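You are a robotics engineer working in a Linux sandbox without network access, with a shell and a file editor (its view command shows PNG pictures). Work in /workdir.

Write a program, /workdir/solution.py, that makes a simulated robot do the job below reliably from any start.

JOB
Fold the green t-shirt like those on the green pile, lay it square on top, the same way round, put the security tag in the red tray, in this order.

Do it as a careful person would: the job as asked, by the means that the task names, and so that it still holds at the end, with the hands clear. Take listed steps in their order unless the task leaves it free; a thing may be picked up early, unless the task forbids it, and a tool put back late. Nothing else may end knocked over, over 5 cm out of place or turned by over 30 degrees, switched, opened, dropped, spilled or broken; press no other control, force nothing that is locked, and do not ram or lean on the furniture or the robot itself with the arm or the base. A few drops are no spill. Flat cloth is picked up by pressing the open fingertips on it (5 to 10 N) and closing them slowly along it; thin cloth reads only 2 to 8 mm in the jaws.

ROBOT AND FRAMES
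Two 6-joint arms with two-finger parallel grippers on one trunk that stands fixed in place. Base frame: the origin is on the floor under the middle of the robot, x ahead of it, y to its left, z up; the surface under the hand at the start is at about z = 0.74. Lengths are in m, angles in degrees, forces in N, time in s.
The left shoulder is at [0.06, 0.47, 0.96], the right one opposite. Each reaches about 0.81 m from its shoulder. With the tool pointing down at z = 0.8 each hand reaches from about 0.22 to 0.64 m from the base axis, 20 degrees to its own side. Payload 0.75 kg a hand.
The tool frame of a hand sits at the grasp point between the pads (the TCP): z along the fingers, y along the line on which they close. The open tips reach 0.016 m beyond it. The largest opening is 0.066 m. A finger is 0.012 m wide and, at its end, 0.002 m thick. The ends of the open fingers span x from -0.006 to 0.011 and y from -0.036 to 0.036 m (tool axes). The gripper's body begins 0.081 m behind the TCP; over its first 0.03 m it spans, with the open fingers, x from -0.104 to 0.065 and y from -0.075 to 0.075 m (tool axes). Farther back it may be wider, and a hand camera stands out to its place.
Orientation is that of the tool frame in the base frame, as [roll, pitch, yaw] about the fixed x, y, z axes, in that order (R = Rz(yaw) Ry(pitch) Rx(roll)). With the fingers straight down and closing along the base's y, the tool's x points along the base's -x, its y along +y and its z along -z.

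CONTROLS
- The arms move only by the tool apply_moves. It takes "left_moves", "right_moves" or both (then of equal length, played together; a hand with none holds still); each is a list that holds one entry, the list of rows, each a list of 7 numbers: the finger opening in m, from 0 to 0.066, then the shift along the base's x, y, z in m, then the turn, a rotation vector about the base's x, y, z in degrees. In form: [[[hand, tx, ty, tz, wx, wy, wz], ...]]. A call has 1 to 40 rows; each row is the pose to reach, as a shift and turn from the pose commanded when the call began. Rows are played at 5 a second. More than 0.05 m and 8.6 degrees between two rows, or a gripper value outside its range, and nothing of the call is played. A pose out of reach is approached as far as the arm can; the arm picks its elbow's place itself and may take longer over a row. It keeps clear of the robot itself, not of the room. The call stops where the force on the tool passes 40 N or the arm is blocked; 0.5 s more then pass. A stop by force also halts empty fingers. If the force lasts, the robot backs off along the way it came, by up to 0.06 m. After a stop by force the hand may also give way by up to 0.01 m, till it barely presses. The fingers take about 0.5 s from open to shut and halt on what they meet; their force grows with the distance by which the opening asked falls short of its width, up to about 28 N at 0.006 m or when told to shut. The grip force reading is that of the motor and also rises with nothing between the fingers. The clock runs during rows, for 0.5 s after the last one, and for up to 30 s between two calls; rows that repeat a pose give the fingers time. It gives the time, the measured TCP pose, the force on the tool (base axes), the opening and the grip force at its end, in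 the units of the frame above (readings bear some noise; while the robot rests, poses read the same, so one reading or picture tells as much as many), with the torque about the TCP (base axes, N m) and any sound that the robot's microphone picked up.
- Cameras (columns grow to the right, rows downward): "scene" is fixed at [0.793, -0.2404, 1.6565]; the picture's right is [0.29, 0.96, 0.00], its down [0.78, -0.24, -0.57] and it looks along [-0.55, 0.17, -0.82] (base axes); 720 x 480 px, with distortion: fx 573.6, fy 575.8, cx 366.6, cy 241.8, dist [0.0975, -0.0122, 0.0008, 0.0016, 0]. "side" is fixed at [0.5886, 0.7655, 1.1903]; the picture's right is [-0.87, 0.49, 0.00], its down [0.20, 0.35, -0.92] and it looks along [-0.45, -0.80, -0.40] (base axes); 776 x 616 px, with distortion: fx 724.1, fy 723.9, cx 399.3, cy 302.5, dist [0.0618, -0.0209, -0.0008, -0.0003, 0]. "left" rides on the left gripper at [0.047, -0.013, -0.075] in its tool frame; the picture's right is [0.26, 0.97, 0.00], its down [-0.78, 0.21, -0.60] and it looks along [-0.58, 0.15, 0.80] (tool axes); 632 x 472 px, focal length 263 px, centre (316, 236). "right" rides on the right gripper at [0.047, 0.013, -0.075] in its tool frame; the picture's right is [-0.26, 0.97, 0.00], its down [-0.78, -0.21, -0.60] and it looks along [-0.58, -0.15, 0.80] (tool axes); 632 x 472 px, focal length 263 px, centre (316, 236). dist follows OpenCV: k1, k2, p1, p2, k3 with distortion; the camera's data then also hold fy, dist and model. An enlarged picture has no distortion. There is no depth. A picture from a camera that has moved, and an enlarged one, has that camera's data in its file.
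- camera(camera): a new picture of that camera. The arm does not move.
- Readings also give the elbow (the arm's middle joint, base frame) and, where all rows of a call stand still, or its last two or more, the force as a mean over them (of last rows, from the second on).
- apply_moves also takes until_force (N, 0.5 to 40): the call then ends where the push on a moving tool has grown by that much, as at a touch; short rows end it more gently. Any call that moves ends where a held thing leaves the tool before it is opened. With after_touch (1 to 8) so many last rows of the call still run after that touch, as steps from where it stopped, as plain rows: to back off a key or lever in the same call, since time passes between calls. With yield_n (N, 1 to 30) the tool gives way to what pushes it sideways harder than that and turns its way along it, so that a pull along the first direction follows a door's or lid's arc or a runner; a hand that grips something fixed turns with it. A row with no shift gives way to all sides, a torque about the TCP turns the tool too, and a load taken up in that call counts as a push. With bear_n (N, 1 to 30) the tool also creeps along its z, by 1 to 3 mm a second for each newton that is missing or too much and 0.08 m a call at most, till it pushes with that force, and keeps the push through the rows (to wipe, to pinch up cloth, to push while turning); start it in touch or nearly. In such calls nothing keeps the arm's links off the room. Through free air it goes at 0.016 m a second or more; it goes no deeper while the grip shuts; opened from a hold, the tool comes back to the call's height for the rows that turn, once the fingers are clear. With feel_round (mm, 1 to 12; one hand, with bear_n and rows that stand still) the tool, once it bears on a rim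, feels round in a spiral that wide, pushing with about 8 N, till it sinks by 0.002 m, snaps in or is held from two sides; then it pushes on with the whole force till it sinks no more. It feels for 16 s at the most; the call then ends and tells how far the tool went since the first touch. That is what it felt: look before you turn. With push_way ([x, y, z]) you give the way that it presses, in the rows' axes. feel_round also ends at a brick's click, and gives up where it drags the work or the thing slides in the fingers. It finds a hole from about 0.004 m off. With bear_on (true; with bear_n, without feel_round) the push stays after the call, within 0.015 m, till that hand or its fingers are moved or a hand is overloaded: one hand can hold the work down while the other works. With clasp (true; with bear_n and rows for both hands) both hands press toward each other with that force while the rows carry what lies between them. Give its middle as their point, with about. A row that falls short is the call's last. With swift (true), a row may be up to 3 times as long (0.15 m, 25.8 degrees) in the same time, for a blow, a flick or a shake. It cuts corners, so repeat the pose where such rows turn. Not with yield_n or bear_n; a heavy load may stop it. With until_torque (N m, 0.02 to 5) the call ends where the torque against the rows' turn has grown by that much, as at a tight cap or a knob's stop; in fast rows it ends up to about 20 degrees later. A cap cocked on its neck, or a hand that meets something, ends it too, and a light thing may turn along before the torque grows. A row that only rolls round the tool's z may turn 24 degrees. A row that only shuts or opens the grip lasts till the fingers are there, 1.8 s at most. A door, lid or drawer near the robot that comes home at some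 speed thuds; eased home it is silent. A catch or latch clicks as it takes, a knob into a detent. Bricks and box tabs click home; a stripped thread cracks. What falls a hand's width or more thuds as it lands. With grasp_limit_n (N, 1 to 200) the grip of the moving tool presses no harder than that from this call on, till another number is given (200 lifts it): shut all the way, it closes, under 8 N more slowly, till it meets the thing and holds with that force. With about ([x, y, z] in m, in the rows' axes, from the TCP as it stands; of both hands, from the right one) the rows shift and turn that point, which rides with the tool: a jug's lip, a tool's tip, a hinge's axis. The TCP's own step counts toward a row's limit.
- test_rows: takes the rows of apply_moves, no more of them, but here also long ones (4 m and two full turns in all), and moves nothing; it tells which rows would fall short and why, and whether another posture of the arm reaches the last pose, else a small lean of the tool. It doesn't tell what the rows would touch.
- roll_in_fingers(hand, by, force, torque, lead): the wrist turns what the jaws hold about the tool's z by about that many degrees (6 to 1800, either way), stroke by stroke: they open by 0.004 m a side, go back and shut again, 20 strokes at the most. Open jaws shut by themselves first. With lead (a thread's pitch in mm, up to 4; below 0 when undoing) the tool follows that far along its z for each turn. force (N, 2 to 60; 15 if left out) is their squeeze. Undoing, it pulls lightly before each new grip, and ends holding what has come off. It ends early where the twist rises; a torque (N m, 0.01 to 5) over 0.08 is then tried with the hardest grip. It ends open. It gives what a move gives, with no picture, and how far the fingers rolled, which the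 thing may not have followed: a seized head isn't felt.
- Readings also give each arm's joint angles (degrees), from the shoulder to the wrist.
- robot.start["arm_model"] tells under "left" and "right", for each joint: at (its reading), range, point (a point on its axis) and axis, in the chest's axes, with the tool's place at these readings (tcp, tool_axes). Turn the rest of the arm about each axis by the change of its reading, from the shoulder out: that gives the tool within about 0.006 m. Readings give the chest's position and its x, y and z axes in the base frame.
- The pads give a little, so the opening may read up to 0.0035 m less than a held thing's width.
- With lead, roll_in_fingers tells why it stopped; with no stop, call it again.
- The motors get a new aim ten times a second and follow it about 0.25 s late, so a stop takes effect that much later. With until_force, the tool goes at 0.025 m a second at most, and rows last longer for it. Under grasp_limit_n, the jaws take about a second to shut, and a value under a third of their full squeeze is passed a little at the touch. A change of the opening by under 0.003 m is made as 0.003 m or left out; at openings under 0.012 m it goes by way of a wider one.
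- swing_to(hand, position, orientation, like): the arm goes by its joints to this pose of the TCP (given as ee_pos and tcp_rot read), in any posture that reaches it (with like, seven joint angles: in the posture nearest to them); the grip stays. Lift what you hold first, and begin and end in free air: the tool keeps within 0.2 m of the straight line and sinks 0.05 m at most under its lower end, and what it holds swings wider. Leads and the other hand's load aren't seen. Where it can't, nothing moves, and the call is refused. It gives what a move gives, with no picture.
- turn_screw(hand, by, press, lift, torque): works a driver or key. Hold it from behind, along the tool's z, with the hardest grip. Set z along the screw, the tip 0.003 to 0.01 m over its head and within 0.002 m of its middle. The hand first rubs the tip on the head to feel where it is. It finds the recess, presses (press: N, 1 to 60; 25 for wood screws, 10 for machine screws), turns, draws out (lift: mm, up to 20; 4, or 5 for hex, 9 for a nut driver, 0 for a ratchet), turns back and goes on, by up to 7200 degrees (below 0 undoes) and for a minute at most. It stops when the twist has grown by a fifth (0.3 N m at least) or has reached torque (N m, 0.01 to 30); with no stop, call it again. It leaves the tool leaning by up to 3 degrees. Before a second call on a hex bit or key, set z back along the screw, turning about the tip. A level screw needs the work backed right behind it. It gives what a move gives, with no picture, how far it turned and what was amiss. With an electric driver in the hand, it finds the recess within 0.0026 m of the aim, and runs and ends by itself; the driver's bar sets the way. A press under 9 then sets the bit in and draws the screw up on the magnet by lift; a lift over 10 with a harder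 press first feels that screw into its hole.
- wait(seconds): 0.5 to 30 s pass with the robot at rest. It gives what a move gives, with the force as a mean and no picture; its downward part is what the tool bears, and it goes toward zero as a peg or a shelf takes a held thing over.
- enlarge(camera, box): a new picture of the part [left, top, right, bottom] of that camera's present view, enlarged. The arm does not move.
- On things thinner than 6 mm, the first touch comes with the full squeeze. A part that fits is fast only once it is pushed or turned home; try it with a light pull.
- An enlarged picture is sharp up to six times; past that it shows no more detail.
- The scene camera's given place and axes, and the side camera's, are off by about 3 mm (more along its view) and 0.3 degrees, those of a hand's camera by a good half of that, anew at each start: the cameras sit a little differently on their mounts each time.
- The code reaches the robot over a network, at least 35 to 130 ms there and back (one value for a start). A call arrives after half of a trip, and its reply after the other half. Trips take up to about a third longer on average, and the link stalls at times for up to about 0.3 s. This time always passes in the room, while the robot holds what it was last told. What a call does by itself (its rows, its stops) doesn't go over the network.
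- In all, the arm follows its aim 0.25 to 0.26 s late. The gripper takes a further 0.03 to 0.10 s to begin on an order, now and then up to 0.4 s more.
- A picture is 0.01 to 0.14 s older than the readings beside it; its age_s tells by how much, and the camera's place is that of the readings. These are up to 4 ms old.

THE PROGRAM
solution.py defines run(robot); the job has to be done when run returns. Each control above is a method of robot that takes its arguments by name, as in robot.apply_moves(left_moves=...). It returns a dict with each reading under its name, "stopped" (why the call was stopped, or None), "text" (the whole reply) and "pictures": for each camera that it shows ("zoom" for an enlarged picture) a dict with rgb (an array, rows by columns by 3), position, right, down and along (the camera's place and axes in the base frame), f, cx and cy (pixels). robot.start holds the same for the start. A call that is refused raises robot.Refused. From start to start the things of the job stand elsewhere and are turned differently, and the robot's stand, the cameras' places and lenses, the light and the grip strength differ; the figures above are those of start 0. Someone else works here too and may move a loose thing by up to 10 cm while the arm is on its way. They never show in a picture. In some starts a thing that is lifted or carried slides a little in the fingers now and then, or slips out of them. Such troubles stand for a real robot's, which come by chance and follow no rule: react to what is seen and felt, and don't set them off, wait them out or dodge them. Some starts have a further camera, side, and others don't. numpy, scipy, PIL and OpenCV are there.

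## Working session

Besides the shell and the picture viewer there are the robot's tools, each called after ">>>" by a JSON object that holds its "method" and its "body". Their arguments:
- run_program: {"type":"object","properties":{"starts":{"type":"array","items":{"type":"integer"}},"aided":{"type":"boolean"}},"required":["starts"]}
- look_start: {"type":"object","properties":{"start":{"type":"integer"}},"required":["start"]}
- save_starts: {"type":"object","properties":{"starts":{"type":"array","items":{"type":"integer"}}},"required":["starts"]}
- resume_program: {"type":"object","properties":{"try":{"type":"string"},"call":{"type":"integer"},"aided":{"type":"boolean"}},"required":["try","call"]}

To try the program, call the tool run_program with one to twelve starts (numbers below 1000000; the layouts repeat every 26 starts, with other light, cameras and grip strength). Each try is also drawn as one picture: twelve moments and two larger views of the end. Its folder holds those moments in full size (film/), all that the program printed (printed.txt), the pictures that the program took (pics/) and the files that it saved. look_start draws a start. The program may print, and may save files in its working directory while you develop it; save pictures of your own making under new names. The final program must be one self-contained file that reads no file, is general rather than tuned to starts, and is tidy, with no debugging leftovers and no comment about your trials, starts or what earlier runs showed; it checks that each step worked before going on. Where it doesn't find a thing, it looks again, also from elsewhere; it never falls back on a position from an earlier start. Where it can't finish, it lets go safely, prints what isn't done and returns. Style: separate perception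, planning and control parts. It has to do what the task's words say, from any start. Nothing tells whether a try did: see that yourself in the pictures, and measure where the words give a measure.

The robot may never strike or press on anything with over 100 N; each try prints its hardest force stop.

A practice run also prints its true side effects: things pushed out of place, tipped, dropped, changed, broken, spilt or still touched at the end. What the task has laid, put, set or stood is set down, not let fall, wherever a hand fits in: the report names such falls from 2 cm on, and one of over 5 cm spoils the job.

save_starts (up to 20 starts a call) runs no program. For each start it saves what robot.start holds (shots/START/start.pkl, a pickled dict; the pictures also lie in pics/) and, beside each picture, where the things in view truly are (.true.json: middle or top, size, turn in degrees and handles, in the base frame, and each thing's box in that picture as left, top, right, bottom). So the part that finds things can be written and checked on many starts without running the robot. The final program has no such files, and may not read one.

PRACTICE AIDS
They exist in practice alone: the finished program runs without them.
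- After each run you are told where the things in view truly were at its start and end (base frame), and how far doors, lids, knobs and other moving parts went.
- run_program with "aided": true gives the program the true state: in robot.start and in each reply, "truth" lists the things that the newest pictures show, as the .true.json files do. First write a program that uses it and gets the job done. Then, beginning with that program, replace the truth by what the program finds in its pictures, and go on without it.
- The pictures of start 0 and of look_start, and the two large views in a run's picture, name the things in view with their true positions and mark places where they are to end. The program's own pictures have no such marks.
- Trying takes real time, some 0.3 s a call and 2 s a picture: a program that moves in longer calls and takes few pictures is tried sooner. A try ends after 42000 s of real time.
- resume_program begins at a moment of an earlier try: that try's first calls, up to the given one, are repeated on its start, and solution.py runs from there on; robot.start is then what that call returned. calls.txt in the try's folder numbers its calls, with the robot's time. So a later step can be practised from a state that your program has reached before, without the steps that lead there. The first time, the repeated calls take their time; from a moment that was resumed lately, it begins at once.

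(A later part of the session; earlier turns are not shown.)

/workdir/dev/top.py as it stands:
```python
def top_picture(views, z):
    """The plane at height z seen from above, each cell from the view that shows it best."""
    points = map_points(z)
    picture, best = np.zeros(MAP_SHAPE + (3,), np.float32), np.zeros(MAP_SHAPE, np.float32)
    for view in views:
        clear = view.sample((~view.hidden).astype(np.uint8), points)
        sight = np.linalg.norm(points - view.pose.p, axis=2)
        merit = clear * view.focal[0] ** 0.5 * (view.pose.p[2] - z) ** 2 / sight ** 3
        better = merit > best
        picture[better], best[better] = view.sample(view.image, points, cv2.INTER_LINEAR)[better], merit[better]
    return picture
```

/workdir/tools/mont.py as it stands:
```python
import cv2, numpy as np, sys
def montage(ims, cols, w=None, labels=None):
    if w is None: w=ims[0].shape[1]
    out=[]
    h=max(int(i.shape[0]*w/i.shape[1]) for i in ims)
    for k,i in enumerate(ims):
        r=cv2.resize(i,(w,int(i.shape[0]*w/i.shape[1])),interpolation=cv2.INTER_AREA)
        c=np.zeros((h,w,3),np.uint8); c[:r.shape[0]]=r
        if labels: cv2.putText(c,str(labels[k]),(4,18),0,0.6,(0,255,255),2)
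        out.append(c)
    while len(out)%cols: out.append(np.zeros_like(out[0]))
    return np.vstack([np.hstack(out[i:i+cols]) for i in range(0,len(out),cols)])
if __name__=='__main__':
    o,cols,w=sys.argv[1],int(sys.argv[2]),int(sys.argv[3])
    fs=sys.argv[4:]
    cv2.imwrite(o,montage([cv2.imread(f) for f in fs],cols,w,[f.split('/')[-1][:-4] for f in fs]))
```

```bash
cd /workdir && cat src/c_plan.py
```

```text
# ======================================================================
# Planning: postures
# ======================================================================

Pinch = namedtuple("Pinch", "hand spot yaw lean cost goal", defaults=(None,))
Hold = namedtuple("Hold", "tip yaw lean lean_to", defaults=(None, 0.0, None))
Box = namedtuple("Box", "frame size top")
GRIPPER_BODY = np.array([at(point, z) for z, corners in
                         ((-0.081, [(-0.104, -0.075), (-0.104, 0.075), (0.065, 0.075), (0.065, -0.075), (-0.104, -0.075)]),
                          (-0.06, [(0.07, -0.035), (0.07, 0.035)])) for point in along_path(corners, 0.03)])
OPEN_FINGERS = np.array([(0.0, side * y, z) for side in (1, -1) for y, z in ((0.036, TIP), (0.05, -0.02))])
STAND_X = 0.195             # the gripper's body has to stay ahead of the robot's stand
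NEAREST_X = 0.27            # and so do fingertips that are low and close along x
PILE_GYRATION = 0.08        # the mean distance of the pile's friction from its middle


def looking(position, target, yaw, inset=3.0):
    """The tool pose at a position that has a target some degrees inside the clear part of its camera's picture."""
    sight = np.asarray(target) - position
    lean = np.degrees(np.arctan2(np.hypot(sight[0], sight[1]), -sight[2]))
    return Pose(np.asarray(position, float), tool(yaw, lean, bearing(sight)) @ rot_y(inset))


def drawn_in(hand, point, radius):
    """A point, drawn toward a hand's shoulder until it lies within a radius of it."""
    beyond = max(distance(point[:2], SHOULDER[hand][:2]) - radius, 0.0)
    return np.asarray(point, float) - at(beyond * direction(heading(hand, point)), 0.0)


def overhead_poses(pile, along):
    """Two poses of the right hand whose camera looks down across the pile, as steeply as the reach allows."""
    left, right = (at(placed([along, aside], pile), 1.11) for aside in (0.04, -0.08))
    for radius in np.arange(0.54, 0.37, -0.02):
        shift = min((drawn_in("right", point, radius) - point for point in (left, right)), key=lambda shift: shift[0])
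        poses = [looking(point + shift, at(placed([along, 0.0], pile), PILE_TOP), pile[2] + 15.0, 4.0) for point in (left, right)]
        if min(leeway("right", pose) for pose in poses) > 4.0:
            break
    return poses


def survey_poses(hand):
    """Varied postures from which a hand's camera sees the table."""
    side = SIDE[hand]
    places = (((0.34, 0.16, 1.17), (0.42, 0.05), 0), ((0.30, 0.34, 1.12), (0.48, 0.15), -35),
              ((0.34, 0.52, 1.15), (0.38, 0.35), 10), ((0.52, 0.46, 1.12), (0.60, 0.42), 0),
              ((0.50, 0.26, 1.06), (0.47, 0.28), -45), ((0.40, 0.30, 1.05), (0.38, 0.12), 25),
              ((0.45, 0.17, 1.15), (0.62, 0.08), 0))
    poses = [looking(np.array([p[0], side * p[1], p[2]]), at((t[0], side * t[1]), TABLE_Z), side * yaw)
             for p, t, yaw in places]
    return poses + [carrying(hand, np.array([0.46, side * y, 1.09]), -98.0 * side, lean) for y, lean in ((0.21, 0.0), (0.36, 20.0))]


def tip_pose(tip, R):
    return Pose(np.asarray(tip, float) - TIP * R[:, 2], R)


def pinch_at(hand, spot, yaws=None, slack=90.0, z=TABLE_Z, best_lean=5.0):
    """The Pinch with both fingertips on a spot that is turned within slack of one of some yaws; None if out of reach."""
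    outward = heading(hand, spot)
    if distance(spot, SHOULDER[hand][:2]) > 0.76:
        return None
    options = []
    for wish in (outward, outward + 180.0) if yaws is None else yaws:
        for off in np.arange(-slack, slack + 0.1, 10.0):
            turn = wrap(wish + off - outward)
            if abs(turn) < 125.0:
                options += [(abs(lean - best_lean) / 30.0 + abs(off) / slack + abs(turn) / 300.0, outward + turn, lean)
                            for lean in np.arange(-30.0, 45.1, 5.0)]
    for cost, yaw, lean in sorted(options):
        if min(leeway(hand, tip_pose(at(spot, height), tool(yaw, lean))) for height in (z - 0.003, z + 0.04)) > 1.0:
            return Pinch(hand, at(spot, z), yaw, lean, cost)
    return None


def pinch_pair(spots, closing, z=TABLE_Z):
    """Pinches of both hands that close along a heading and lean apart as far as the grippers need; or None."""
    needed = (0.238 - distance(*spots.values())) / 0.0022
    turns = (90.0,) if needed > 0.0 else (90.0, -90.0)
    for best_lean in np.arange(5.0, 40.1, 5.0):
        pinches = [pinch_at(hand, spots[hand], [closing - turn * SIDE[hand] for turn in turns], 30.0, z, best_lean) for hand in HANDS]
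        if None not in pinches and sum(pinch.lean for pinch in pinches) >= needed:
            return pinches
    return None


def leaning_apart(hand, tip, axis, ahead=0.0):
    """The Hold at a point that closes along an axis, its fingers pointing toward the other hand and ahead."""
    for inward in (30.0, 25.0, 20.0, 15.0):
        lean = np.array([ahead, -SIDE[hand] * inward])
        hold = Hold(tip, axis - 90.0 * SIDE[hand], float(np.linalg.norm(lean)), axis + bearing(lean))
        if leeway(hand, carrying(hand, *hold)) > 1.0:
            break
    return hold


def pressing(start, end, z, turn=0.0):
    """The nearer hand and its poses, fingertips level, that go from one point to another as they turn."""
    _, hand, outward = min(max((distance(point, SHOULDER[hand][:2]), hand, heading(hand, point)) for point in (start, end))
                                for hand in HANDS)
    poses = []
    for part in np.linspace(0.0, 1.0, 5):
        options = [tip_pose(at(start + (end - start) * part, z), tool(outward + (part - 0.5) * turn, lean))
                   for lean in np.arange(0.0, 45.1, 5.0)]
        options = [pose for pose in options if min(leeway(hand, pose), leeway(hand, Pose(pose.p + 0.03 * UP, pose.R))) > 2.0]
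        if not options:
            raise Trouble("a thing to be slid is out of reach")
        poses.append(options[0])
    return hand, poses


def shoving(frame, point, normal):
    """The right hand's pose, low at a point of a frame, that faces along a normal; None if it does not fit."""
    for lean in (15.0, 10.0, 5.0, 0.0):
        pose = tip_pose(at(placed(point, frame), TABLE_Z + 0.013), tool(frame[2] + normal, lean))
        if leeway("right", pose) > 2.0 and (GRIPPER_BODY @ pose.R[0]).min() + pose.p[0] > STAND_X:
            return pose
    return None


def pile_push(pile, goal, tag):
    """The frame nearest to a goal that a push on a side takes the pile to, and the hand's poses; None if none helps.

    The pile follows the two fingertips as long as the force that its motion asks for passes between them.
    Errors count more where they cannot be undone: the hand reaches neither the far side of the pile,
    nor its left side from afar, nor its near side close to the robot's stand."""
    def error(frame):
        ahead, left = frame[:2] - goal[:2] + [0.006 + 0.06 * distance(frame[:2], pile[:2]), 0.0]
        weight = np.interp(distance(frame[:2] + [0.0, 0.125], SHOULDER["right"][:2]), (0.62, 0.7), (1.0, 3.0))
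        cornered = max(min(0.43, goal[0] - 0.02) - frame[0], 0.0)
        return np.hypot(ahead, max(weight * left, -left)) + 3.0 * cornered + abs(wrap(frame[2] - goal[2])) / 600.0

    options = []
    for normal, slant, length, turn in product((0, -90, 90), range(-24, 25, 8), np.geomspace(0.015, 0.17, 9), range(-30, 31, 5)):
        depth, width = np.array(PILE_SIZE if normal == 0 else PILE_SIZE[::-1]) / 2
        lever = -(depth * np.sin(np.radians(slant)) + PILE_GYRATION ** 2 * np.radians(turn) / length) / np.cos(np.radians(slant))
        frames = [frame_from(np.r_[part * length * direction(normal + slant + part * turn / 2), part * turn], pile)
                  for part in ((0.0, 0.33, 0.67, 1.0) if abs(lever) < width - 0.025 else ())]
        if frames and error(frames[-1]) < error(pile) - 0.008:
            points = [placed([out - depth, np.clip(lever, 0.05 - width, width - 0.05)], (0.0, 0.0, normal)) for out in (-0.03, -0.002)]
            options.append((error(frames[-1]) + 0.1 * abs(lever), frames, points, normal))
    for _, frames, (outside, touch), normal in sorted(options, key=lambda option: option[0]):
        way = [(pile, outside)] + [(frame, touch) for frame in frames] + [(frames[-1], outside)]
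        poses = [shoving(frame, point, normal) for frame, point in way]
        if (None not in poses and min(distance(pose.p[:2], tag[:2]) for pose in poses) > TAG_RADIUS + 0.045
                and gap(hull(rectangle(*PILE_SIZE, frames[1]), rectangle(*PILE_SIZE, frames[-1])), tag[None, :2]) > TAG_RADIUS):
            return frames[-1], poses
    return None


def reaches(hand, tip):
    return leeway(hand, carrying(hand, tip, heading(hand, tip))) > 1.0


def carrying(hand, tip, yaw, lean=0.0, lean_to=None):
    return within_reach(hand, tip, tool(yaw, lean, lean_to))


def raised(hand, pose, by, aside=(0.0, 0.0)):
    """A pose that much higher, drawn toward the shoulder as far as the reach asks."""
    inward = -at(direction(heading(hand, pose.p)), 0.0)
    poses = [Pose(pose.p + at(aside, by) + back * inward, pose.R) for back in np.arange(0.0, by + 0.01, 0.005)]
    return max(poses, key=lambda pose: min(leeway(hand, pose), 2.0))


def halfway(hand, start, end):
    """The pose between two others, turned the way round that the wrist can go."""
    return Pose((start.p + end.p) / 2, forward(hand, (inverse(hand, start) + inverse(hand, end)) / 2).R)


def within_reach(hand, tip, wish):
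    """The pose with the fingertips at a point, leaning outward from the one wished as far as the reach asks."""
    outward = heading(hand, tip)
    best, most = None, -np.inf
    for tilt in sorted(np.arange(-40.0, 111.0, 5.0), key=abs):
        pose = tip_pose(tip, turn_matrix(at(-across(direction(outward)), 0.0) * tilt) @ wish)
        room = min(leeway(hand, pose), 1000.0 * (clearance(pose) - TABLE_Z))
        if room > 3.0:
            return pose
        shortfall = room - 1000.0 * max(0.0, distance(pose.p - WRIST * pose.R[:, 2], SHOULDER[hand]) - 0.6)
        if shortfall > most:
            best, most = pose, shortfall
    return best


def clearance(pose):
    """The height of the lowest point of the gripper's body and camera."""
    return float((GRIPPER_BODY @ pose.R[2]).min() + pose.p[2])


def crowding(pose, box):
    """How far the gripper and its open fingers come into the room around a Box, or into the robot's stand."""
    points = np.vstack([GRIPPER_BODY, OPEN_FINGERS]) @ pose.R.T + pose.p
    outside = (np.abs(seen_from(points[:, :2], box.frame)) - np.array(box.size[:2]) / 2).max(1)
    return max(np.minimum(0.025 - outside, box.top + 0.02 - points[:, 2]).max(), STAND_X - points[:, 0].min(), 0.0)


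def level_holds(hand, way, boxes, closing=None):
    """Holds of one lean in which a hand fits between Boxes at the points of a way and turns little on it.

    At the last point the fingers close along the heading given."""
    def cost(point, yaw, lean):
        pose = tip_pose(point, tool(yaw, lean))
        return 200.0 * max(crowding(pose, box) for box in boxes) + max(0.0, 3.0 - leeway(hand, pose))

    yaws = heading(hand, np.mean(way, axis=0)) + np.arange(-135.0, 136.0, 15.0)
    turning = ((yaws[:, None] - yaws) / 60.0) ** 2
    options = []
    for lean in (0.0, 10.0, 20.0, -15.0):
        totals, chains = abs(lean) / 30.0 + np.abs(yaws - yaws.mean()) / 400.0, [[] for _ in yaws]
        for point in way:
            chains = [chains[before] + [Hold(point, yaw, lean)] for before, yaw in zip((totals + turning).argmin(1), yaws)]
            totals = (totals + turning).min(1) + [cost(point, yaw, lean) for yaw in yaws]
        if closing is not None:
            totals += np.abs((yaws - closing) % 180.0 - 90.0) / 40.0
        options.append((totals.min(), chains[totals.argmin()]))
    return min(options, key=lambda option: option[0])[1]


def arc(start, end, rise, count=6):
    """Points on a flattened half circle from one point to another."""
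    return [start + (end - start) * (1 - np.cos(angle)) / 2 + UP * rise * np.sin(angle)
            for angle in np.linspace(0.0, np.pi, count + 1)[1:]]


# ======================================================================
# Planning: the use of the table
# ======================================================================

SHIRT_OUTLINE = both_halves(HALF_SHIRT)
BODY_OUTLINE = both_halves(HALF_SHIRT[[0, 1, 2, 3, 4, 7, 8, 9]])
TABLE_LENGTH = 1.29
FOOT = PILE_SIZE[0] / 2 + 0.04      # the hanging package is let down this far ahead of the middle of the pile


def hull(*polygons):
    return cv2.convexHull(np.vstack(polygons).astype(np.float32))[:, 0].astype(float)


def gap(polygon, other):
    """The least distance from a polygon to the outline of another; negative where they overlap."""
    contour = np.asarray(polygon, np.float32) * 1000.0
    return min(-cv2.pointPolygonTest(contour, tuple(1000.0 * point), True)
               for point in along_path(np.vstack([other, other[:1]]))) / 1000.0


class Table:
    """Where the shirt is worked on, and where the other things stand meanwhile."""

    def __init__(self, near_edge, left_edge):
        self.near, self.left, self.right = near_edge, left_edge, left_edge - TABLE_LENGTH
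        self.y = min(max(0.015, self.right + 0.55), left_edge - 0.41)
        hem = max(near_edge + 0.012, NEAREST_X) if near_edge < 0.285 else NEAREST_X
        self.spread = np.array([hem + SHIRT_LENGTH, self.y, 0.0])
        self.turning = np.array([max(0.385, near_edge + 0.145), self.y + 0.13, -38.0])
        self.lifting = np.r_[max(0.385, near_edge + 0.08), self.turning[1:]]
        self.swept = hull(placed(SHIRT_OUTLINE, self.spread), rectangle(0.02, 0.38, (NEAREST_X, self.y, 0.0)))

    def tray_berth(self, tray):
        """Where the tray is out of the shirt's way; None if it is so already."""
        if tray[1] > self.y and gap(hull(self.swept, self.turning[:2] + 0.15 * RIM), rectangle(*TRAY_SIZE[:2], tray)) > 0.04:
            return None
        return np.array([max(self.near + 0.1, 0.33), min(self.left - 0.07, self.y + 0.38), 0.0])

    def pile_berth(self, pile):
        """Where the pile is out of the shirt's way: as near its place as may be."""
        for y in np.arange(pile[1], min(pile[1], self.right + 0.125) - 0.005, -0.01):
            berth = np.array([pile[0], y, pile[2]])
            if gap(self.swept, rectangle(*PILE_SIZE, berth)) > 0.025:
                break
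        return berth

    def pile_dock(self, pile, package=None, pinch=None):
        """The nearest place for the pile at which both hands can lay the folded shirt on it.

        It leaves room for the package, a polygon, and for the right hand's Pinch on it."""
        package = rectangle(*PILE_SIZE, self.lifting) if package is None else package
        nearest = max(self.near + 0.105, 0.412)
        places = [np.array([x, y, yaw]) for x in nearest + np.arange(0.0, 0.1, 0.02) for y in np.arange(-0.24, -0.1, 0.01)
                  for yaw in {max(pile[2], least) for least in (-10.0, 0.0, 10.0)}]

        def shortfall(place):
            reach = distance(placed([FOOT, 0.07], place), SHOULDER["left"][:2])
            crowded = crowding(tip_pose(pinch.spot, tool(pinch.yaw, pinch.lean)), Box(place, PILE_SIZE, PILE_TOP)) if pinch else 0.0
            return max(reach - 0.735, 0.0) + crowded + max(0.03 - gap(package, rectangle(*PILE_SIZE, place)), 0.0)

        return min(places, key=lambda place: 20.0 * shortfall(place) + distance(place[:2], pile[:2])
                   + abs(place[2] - pile[2]) / 150.0)

    def tag_berth(self, tag, piles):
        """The nearest spot where the tag is clear of the shirt and of the pile's way; None if it is so already."""
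        taken = (self.swept, hull(*[rectangle(PILE_SIZE[0] + 0.03, PILE_SIZE[1] + 0.03, pile) for pile in piles]))

        def room(spot):
            return min(gap(polygon, spot + TAG_RADIUS * RIM) for polygon in taken)

        if room(tag[:2]) > 0.045:
            return None
        spots = [np.array([x, y]) for x in np.arange(max(self.near + 0.04, 0.29), 0.6, 0.02)
                 for y in np.arange(max(self.right + 0.05, -0.75), -0.25, 0.02)]
        return min(spots, key=lambda spot: 20.0 * max(0.065 - room(spot), 0.0) + distance(spot, tag[:2]))

    def tag_leg(self, tag, tray, pile):
        """The hand that moves the tag next, and whereto: the tray, or a spot where the other hand takes over."""
        def reach(hand, spot):
            return distance(spot[:2], SHOULDER[hand][:2])

        both = {hand: max(reach(hand, tag), reach(hand, tray)) for hand in HANDS}
        if min(both.values()) < 0.62:
            return min(both, key=both.get), tray
        taken = (rectangle(*PILE_SIZE, pile), rectangle(*TRAY_SIZE[:2], tray))
        spots = [np.array([x, y]) for x in np.arange(max(self.near + 0.06, 0.31), 0.5, 0.02) for y in np.arange(-0.14, 0.15, 0.02)]
        return min(HANDS, key=lambda hand: reach(hand, tag)), min(spots, key=lambda spot: (
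            max(max(reach(hand, spot) for hand in HANDS), 0.56)
            + sum(3.0 * max(wish - gap(polygon, spot + TAG_RADIUS * RIM), 0.0) for polygon, wish in zip(taken, (0.1, 0.04)))))

    def tag_way(self, hand, start, goal, pile, tray):
        """Points from the table to the table that lead low round the pile if there is room, else over it; both are Boxes."""
        outline, corners = rectangle(*PILE_SIZE, pile.frame), rectangle(PILE_SIZE[0] + 0.13, PILE_SIZE[1] + 0.13, pile.frame)
        usable = [corner for corner in corners
                  if corner[0] > max(self.near + 0.02, NEAREST_X + 0.01) and distance(corner, SHOULDER[hand][:2]) < 0.69]
        ways = [np.array([start[:2], *via, goal[:2]])
                for via in [[]] + [[a] for a in usable] + [[a, b] for a in usable for b in usable if a is not b]]
        least = min(0.05, gap(outline, ways[0][:1]) - 0.002)
        way = min((way for way in ways if gap(outline, np.vstack([way, way[::-1]])) > least),
                  key=lambda way: np.linalg.norm(np.diff(way, axis=0), axis=1).sum(), default=None)
        points, z = along_path(ways[0] if way is None else way, 0.04), TABLE_Z + 0.028
        if gap(rectangle(*TRAY_SIZE[:2], tray.frame), points) < 0.05:
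            z = tray.top + 0.021
        if way is None:
            z = pile.top + 0.02
        return [at(start, TABLE_Z + 0.003)] + [at(point, z) for point in points] + [at(goal, TABLE_Z + 0.009)]


# ======================================================================
# Planning: how the shirt is folded
# ======================================================================

SLEEVE, HEM, ANYWHERE = (-0.22, 0.0, -0.12, 0.35), (-0.6, -0.3, -0.39, 0.8), (-0.6, 0.0, -0.2, 0.0)


def farthest_for_both(y, span, z):
    """The largest x at which both hands reach their ends of a span."""
    return next((x for x in np.arange(0.74, 0.4, -0.01)
                 if all(reaches(hand, np.array([x, y + SIDE[hand] * span / 2, z])) for hand in HANDS)), 0.4)


def tip_pinch(cloth, hand, tip):
    return pinch_at(hand, tip + 0.012 * cloth.inward(tip))


def hem_pinches(cloth, hem):
    """Pinches at both corners of the spread shirt's hem."""
    corners = {hand: cloth.corner(np.r_[placed([0.0, SIDE[hand] * HEM_WIDTH / 2], hem), hem[2]],
                                  np.array([-1.0, SIDE[hand]])) for hand in HANDS}
    return pinch_pair({hand: placed([0.01, -0.02 * SIDE[hand]], (*corners[hand], hem[2])) for hand in HANDS}, hem[2])


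def hem_to_lift(cloth):
    """The frame of the hem, if it lies straight and toward the robot, or to one side where both hands reach it."""
    hems = [hem for misfit, hem in cloth.hems() if misfit < HEM_MISFIT]
    facing = [hem for hem in hems if abs(wrap(hem[2])) < 40.0]
    aside = [hem for hem in hems if cloth.area > 0.09 and abs(wrap(hem[2])) < 110.0 and not facing and hem_pinches(cloth, hem)]
    return next(iter(facing + aside), None)


def end_spots(cloth, frame, u, way, inset):
    """Spots in a frame, just inside both corners of the end of a strip that lies one way from u."""
    sides = {hand: cloth.edge(frame, (u, 0.0), (0.0, SIDE[hand]))[1] for hand in HANDS}
    margin = np.interp(sides["left"] - sides["right"], (0.115, 0.141, 0.175, 0.193), (0.004, 0.017, 0.017, 0.024))
    return {hand: cloth.edge(frame, (u - 0.04 * way, sides[hand] - margin * SIDE[hand]), (way, 0.0)) - [inset * way, 0.0]
            for hand in HANDS}


def side_fold(cloth, frame, side, part, near_edge):
    """A list with the Pinch and goal that fold in what stands out on a part of one side; empty if nothing does."""
    low, high, best, weight = part
    local = seen_from(cloth.outline, frame)
    out = np.where((low < local[:, 0]) & (local[:, 0] < high) & (cloth.outline[:, 0] > near_edge + 0.018),
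                   side * local[:, 1] - FOLD, -1.0)
    if out.max() < (0.005 if part is HEM else 0.017):
        return []
    merit = out - weight * np.abs(local[:, 0] - best)
    options = []
    for index in [i for i in np.argsort(-merit) if out[i] > 0.4 * out.max()][:240:4]:
        spot = cloth.outline[index] + 0.011 * cloth.inward(cloth.outline[index])
        u, v = seen_from(spot, frame)
        depth = 2 * FOLD + 0.005 - side * v
        if u < -0.25:
            u, depth = max(u - 0.02 * (part is HEM), 0.012 - SHIRT_LENGTH), min(depth, max(0.011, 0.14 - side * v))
        for back in (0.0, 0.015, 0.03):
            goal = placed([u - back, side * depth], frame)
            goal[0] = max(goal[0], NEAREST_X)
            for hand in HANDS:
                pinch = reaches(hand, at(goal, TABLE_Z + 0.03)) and pinch_at(hand, spot, (frame[2], frame[2] + 180.0), 60.0)
                if pinch:
                    strain = max(0.0, distance(goal, SHOULDER[hand][:2]) - 0.62)
                    options.append((0.008 * pinch.cost + 0.15 * strain + 0.4 * back - merit[index], pinch._replace(goal=goal)))
        if len(options) > 12:
            break
    if not options:
        raise Trouble("a side of the shirt is out of reach")
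    return [min(options, key=lambda option: option[0])[1]]


def sleeve_tuck(frame, side, reach):
    """The same for the end of a sleeve that lay turned in, reached out only so far, and points outward after the fold."""
    end = min(2 * FOLD + HALF_SHIRT[:, 1].max() - 2 * reach, FOLD)
    if end < FOLD - 0.035:
        return []
    pinch = pinch_at("left" if side > 0 else "right", placed([-0.115, side * (end - 0.018)], frame), (frame[2],), 60.0)
    return [pinch._replace(goal=placed([-0.12, side * 0.025], frame))] if pinch else []


def end_pinches(cloth, frame, u, way, inset, nearest=NEAREST_X):
    """Pinches of both hands at the corners of the end of a strip; None if there are none."""
    spots = {hand: placed(spot, frame) for hand, spot in end_spots(cloth, frame, u, way, inset).items()}
    return pinch_pair({hand: np.maximum(spot, [nearest, -1.0]) for hand, spot in spots.items()}, frame[2])


def half_fold(cloth, frame, pinches):
    """The Holds by which both hands take the hem that they pinch over to the shoulders."""
    hems, shoulders = end_spots(cloth, frame, -0.38, -1, 0.01), end_spots(cloth, frame, -0.07, 1, 0.042)
    held = {pinch.hand: seen_from(pinch.spot[:2], frame) for pinch in pinches}
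    overhang = np.mean([held[hand][0] - hems[hand][0] for hand in HANDS])
    middle, half = (shoulders["left"] + shoulders["right"]) / 2 - [overhang, 0.0], (held["left"][1] - held["right"][1]) / 2
    back = np.clip(placed(middle, frame)[0] - 0.645, 0.0, 0.1)
    paths = {}
    for hand in HANDS:
        start = at(np.maximum(placed(held[hand] - [back, 0.0], frame), [NEAREST_X + 0.004, -1.0]), TABLE_Z + 0.015)
        goal = at(placed(middle + [-back, SIDE[hand] * half], frame), TABLE_Z + 0.025)
        paths[hand] = [leaning_apart(hand, point, frame[2], -12.0 if point[0] < NEAREST_X + 0.05 else 0.0)
                       for point in [start] + arc(start, goal, 0.15, 8)]
    return paths


class Transfer:
    """The Holds by which both hands lift a package by its crease and draw it onto the pile from beyond."""

    def __init__(self, package, size, pinches):
        left, right = (seen_from(pinch.spot[:2], package) for pinch in pinches)
        (self.u, self.v), (self.skew, self.half) = (left + right) / 2, (left - right) / 2
        self.package, self.length = package, size[0] / 2 + self.u
        self.high = PILE_TOP + self.length + 0.025

    def holds(self, stages):
        """Each stage gives a frame, the place of the hands along it, their height, and how far the held end is turned over."""
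        def hold(hand, frame, u, z, over):
            along, above = SIDE[hand] * self.skew * direction(over)
            return leaning_apart(hand, at(placed([u + along, self.v + SIDE[hand] * self.half], frame), z + above), frame[2])

        return {hand: [hold(hand, *stage) for stage in stages] for hand in HANDS}

    def lift(self, pile):
        back = self.u - 0.3 * self.length
        between = np.r_[(placed([back, 0.0], self.package) + placed([FOOT, 0.0], pile)) / 2, (self.package[2] + pile[2]) / 2]
        return self.holds([(self.package, self.u - part * self.length, TABLE_Z + rise * self.length, over)
                           for part, rise, over in ((0.02, 0.2, 30), (0.15, 0.65, 70), (0.4, 1.0, 90))]
                          + [(self.package, back, self.high, 90), (between, 0.0, self.high, 90), (pile, FOOT, self.high, 90)])

    def lay(self, pile):
        touch, end = PILE_TOP + self.length - 0.015, 0.015 - self.length / 2
        return self.holds([(pile, *stage) for stage in (
            (0.1, touch, 90), (0.045, touch - 0.03, 110), (-0.03, PILE_TOP + 0.105, 125),
            (end + 0.012, PILE_TOP + 0.04, 160), (end, PILE_TOP + 0.012, 180))])


def collar_offset(top, pile):
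    """How far to the left of the pile's middle line the collar of its top shirt lies."""
    return seen_from(placed([PILE_SIZE[0] / 2, 0.0], top), pile)[1]


def collar_slide(top, pile):
    """A spot on the chest of the top shirt, and whereto it is slid to bring the collar onto the pile's middle line."""
    spot = placed([0.03, 0.0], top)
    return spot, spot - collar_offset(top, pile) * across(direction(pile[2]))
```

```bash
cd /workdir && grep -n "" runs/028_start183/trace.txt | awk -F: '$1>0' | grep -E "\[(21[5-9]|2[2-4][0-9]) " | cut -c1-240 | head -50; ls runs/028_start183 | head -30; ls runs/028_start183/pics | wc -l
```

```text
134:[217 348s 2904r] pinch left [0.498 0.151 0.74 ] -125 25 right [0.418 0.036 0.74 ] 55 25
135:[220 354s 3080r] pinched True l[0.498 0.149 0.749] w7.6/18 Fz8.8 r[0.417 0.042 0.753] w7.6/20 Fz9.1 
137:[220 354s 3080r] box [  0.382   0.148 -35.   ] [0.214 0.176]
138:[221 360s 3251r] carried l[ 0.546 -0.065  1.014] w6.9/15 Fz-1.7 r[ 0.579 -0.203  1.015] w7.0/19 Fz-4.0 
140:[222 360s 3254r] HANG {'hands': [[151, 70, 212], [155, -72, 213]], 'neck': [178, 8, 11], 'own': [[141, 27, 45], [147, -40, 47], [165, -1, 96], [142, 51, 115]], 'corners': [[106, 65, 63], [102, -48, 63], [158, -96, 210], [174, 71, 153]],
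141:[224 365s 3420r] carried l[ 0.319 -0.113  0.826] w7.0/15 Fz3.7 r[ 0.346 -0.253  0.826] w7.0/19 Fz3.5 
143:[241 384s 3494r] LETGO <run_path>.Trouble: the pile is not to be seen
144:[248 392s 3501r] seen l[0.489 0.204 1.098] w65.9/0 Fz8.5 r[ 0.488 -0.174  1.1  ] w65.9/0 Fz7.7 
146:[248 392s 3501r] dock [ 0.412 -0.13   0.   ]
147:[248 392s 3501r] slide [ 0.412 -0.165 12.   ] [ 0.608 -0.391] 0.802 -41.040000000000006
calls.txt
film
film.png
m033_start.pkl
m033_start.png
m083_stretch1.pkl
m083_stretch1.png
m098_stretch.pkl
m098_stretch.png
m112_flat.pkl
m112_flat.png
m128_side.pkl
m128_side.png
m143_side.pkl
m143_side.png
m157_side.pkl
m157_side.png
m171_side.pkl
m171_side.png
m186_half.pkl
m186_half.png
m196_turn.pkl
m196_turn.png
m206_turn.pkl
m206_turn.png
m248_drape.pkl
m248_drape.png
m267_fetch.pkl
m267_fetch.png
m278_fetch.pkl
290
```

```bash
cd /workdir && ls runs/028_start183/pics | awk -F_ '$1>=224 && $1<=249' | grep png | tr '\n' ' '; sed -n 220,245p runs/028_start183/calls.txt | cut -c1-150; cat tools/lib.py | head -60
```

```text
225_left.png 226_right.png 233_left.png 234_right.png 236_left.png 237_right.png 244_right.png 246_right.png 248_left.png 249_right.png 220 353.5 s apply_moves
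221 360.1 s apply_moves
222 360.2 s camera
223 361.2 s apply_moves
224 365.0 s apply_moves
225 366.8 s apply_moves
226 370.4 s apply_moves
227 370.5 s camera
228 372.3 s apply_moves
229 372.4 s camera
230 374.3 s apply_moves
231 374.4 s camera
232 376.2 s apply_moves
233 376.3 s camera
234 378.2 s apply_moves
235 378.3 s camera
236 380.2 s apply_moves
237 380.3 s camera
238 382.2 s apply_moves
239 382.3 s camera
240 384.1 s apply_moves
241 384.2 s camera
242 386.1 s apply_moves
243 389.9 s apply_moves
244 390.0 s camera
245 390.1 s camera
import glob,sys,pickle,json
sys.path.insert(0,'/workdir/tools')
from mont import montage
for _f in sorted(glob.glob('/workdir/src/*.py')): exec(compile(open(_f).read(),_f,'exec'))
exec(open('/workdir/dev/top.py').read())
np.set_printoptions(precision=3,suppress=True,linewidth=200)
def bgr(img): return np.clip(img[:,:,::-1]*225,0,255).astype(np.uint8)
def upright(m): return np.ascontiguousarray(m[::-1,::-1])   # robot at the bottom, its left on the left
def px(p): c=cells_of(p); return (int(round(MAP_SHAPE[1]-1-c[1])),int(round(MAP_SHAPE[0]-1-c[0])))
class _R:
    def __init__(s,start): s.start=start
def load_survey(d):
    rec,T=pickle.load(open(d+'/survey.pkl','rb')); st=int(d.split('start')[-1]); s0=pickle.load(open(f'/workdir/shots/{st%26}/start.pkl','rb'))
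    cal=Calibration(); eyes=Eyes(_R(s0),None,cal)
    views=[View(n,p,Pose(*r) if r else None) for n,p,r in rec]
    eyes.learn_fingers(views); return views,cal,eyes,T
def load_shot(f):
    rec,t=pickle.load(open(f,'rb')); views=[]
    for name,jpg,hid,pose,focal,centre,dist in rec:
        v=View.__new__(View); v.name=name; v.image=cv2.imdecode(jpg,1).astype(np.float32)/200; v.pose=v.given=Pose(*pose); v.focal,v.centre,v.dist=focal,centre,dist
        v.classes=colour_classes(cv2.GaussianBlur(v.image,(0,0),0.7)); v.hidden=np.zeros(v.classes.shape,bool)
        v.hide(np.unpackbits(hid)[:v.classes.size].reshape(v.classes.shape)>0); views.append(v)
    return views,t
def true_things(st):
    T={}
    for f in glob.glob(f'/workdir/shots/{st%26}/pics/*.true.json'):
        for t in json.load(open(f))['things']:
            if 'centre' in t and t['centre'][2]>=T.get(t['name'],t)['centre'][2]: T[t['name']]=t
    return T
def canvas(views,z=TABLE_Z+0.004): return upright(bgr(top_picture([v for v in views if v.name in HANDS] or views,z))).copy()
def draw(im,pts,col=(0,0,255),close=True): cv2.polylines(im,[np.array([px(p) for p in pts])],close,col,1)
def dot(im,p,col=(0,0,255)): cv2.circle(im,px(p[:2]),3,col,-1)
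def crop(im,x0,x1,y0,y1):
    r=lambda x:max(0,469-int((x-0.08)/0.002)); c=lambda y:max(0,859-int((y+0.9)/0.002)); return im[r(x1):r(x0),c(y1):c(y0)]
def save(ims,lab,cols,w): cv2.imwrite('/workdir/view/a.png',montage(ims,cols,w,lab))
def bystart(pat): return sorted(glob.glob(pat),key=lambda d:(d.split('_start')[0],int(d.split('start')[1].split('/')[0]),d))
def load_pics(d,first=2,last=29):
    """Views of a try from its pics folder; the tool's pose is derived from the camera's."""
    s0=pickle.load(open('/workdir/shots/0/start.pkl','rb')); views=[]; mount={}
    for h in HANDS:
        R=Rotation.from_euler('xyz',s0[h+'_tcp_rot'],degrees=True).as_matrix(); v=View(h,s0['pictures'][h]); mount[h]=(R.T@(v.given.p-s0[h+'_ee_pos']),R.T@v.given.R)
    for f in sorted(glob.glob(d+'/pics/*.png')):
        n,name=f.split('/')[-1][:-4].split('_',1)
        if not first<=int(n)<=last: continue
        pic=json.load(open(f[:-3]+'json')); pic['rgb']=cv2.imread(f)[:,:,::-1]; v=View(name,pic); v.n=int(n)
        if name in HANDS:
            R=Rotation.from_matrix(v.given.R@mount[name][1].T).as_matrix(); v.read=Pose(v.given.p-R@mount[name][0],R)
        views.append(v)
    return views
```

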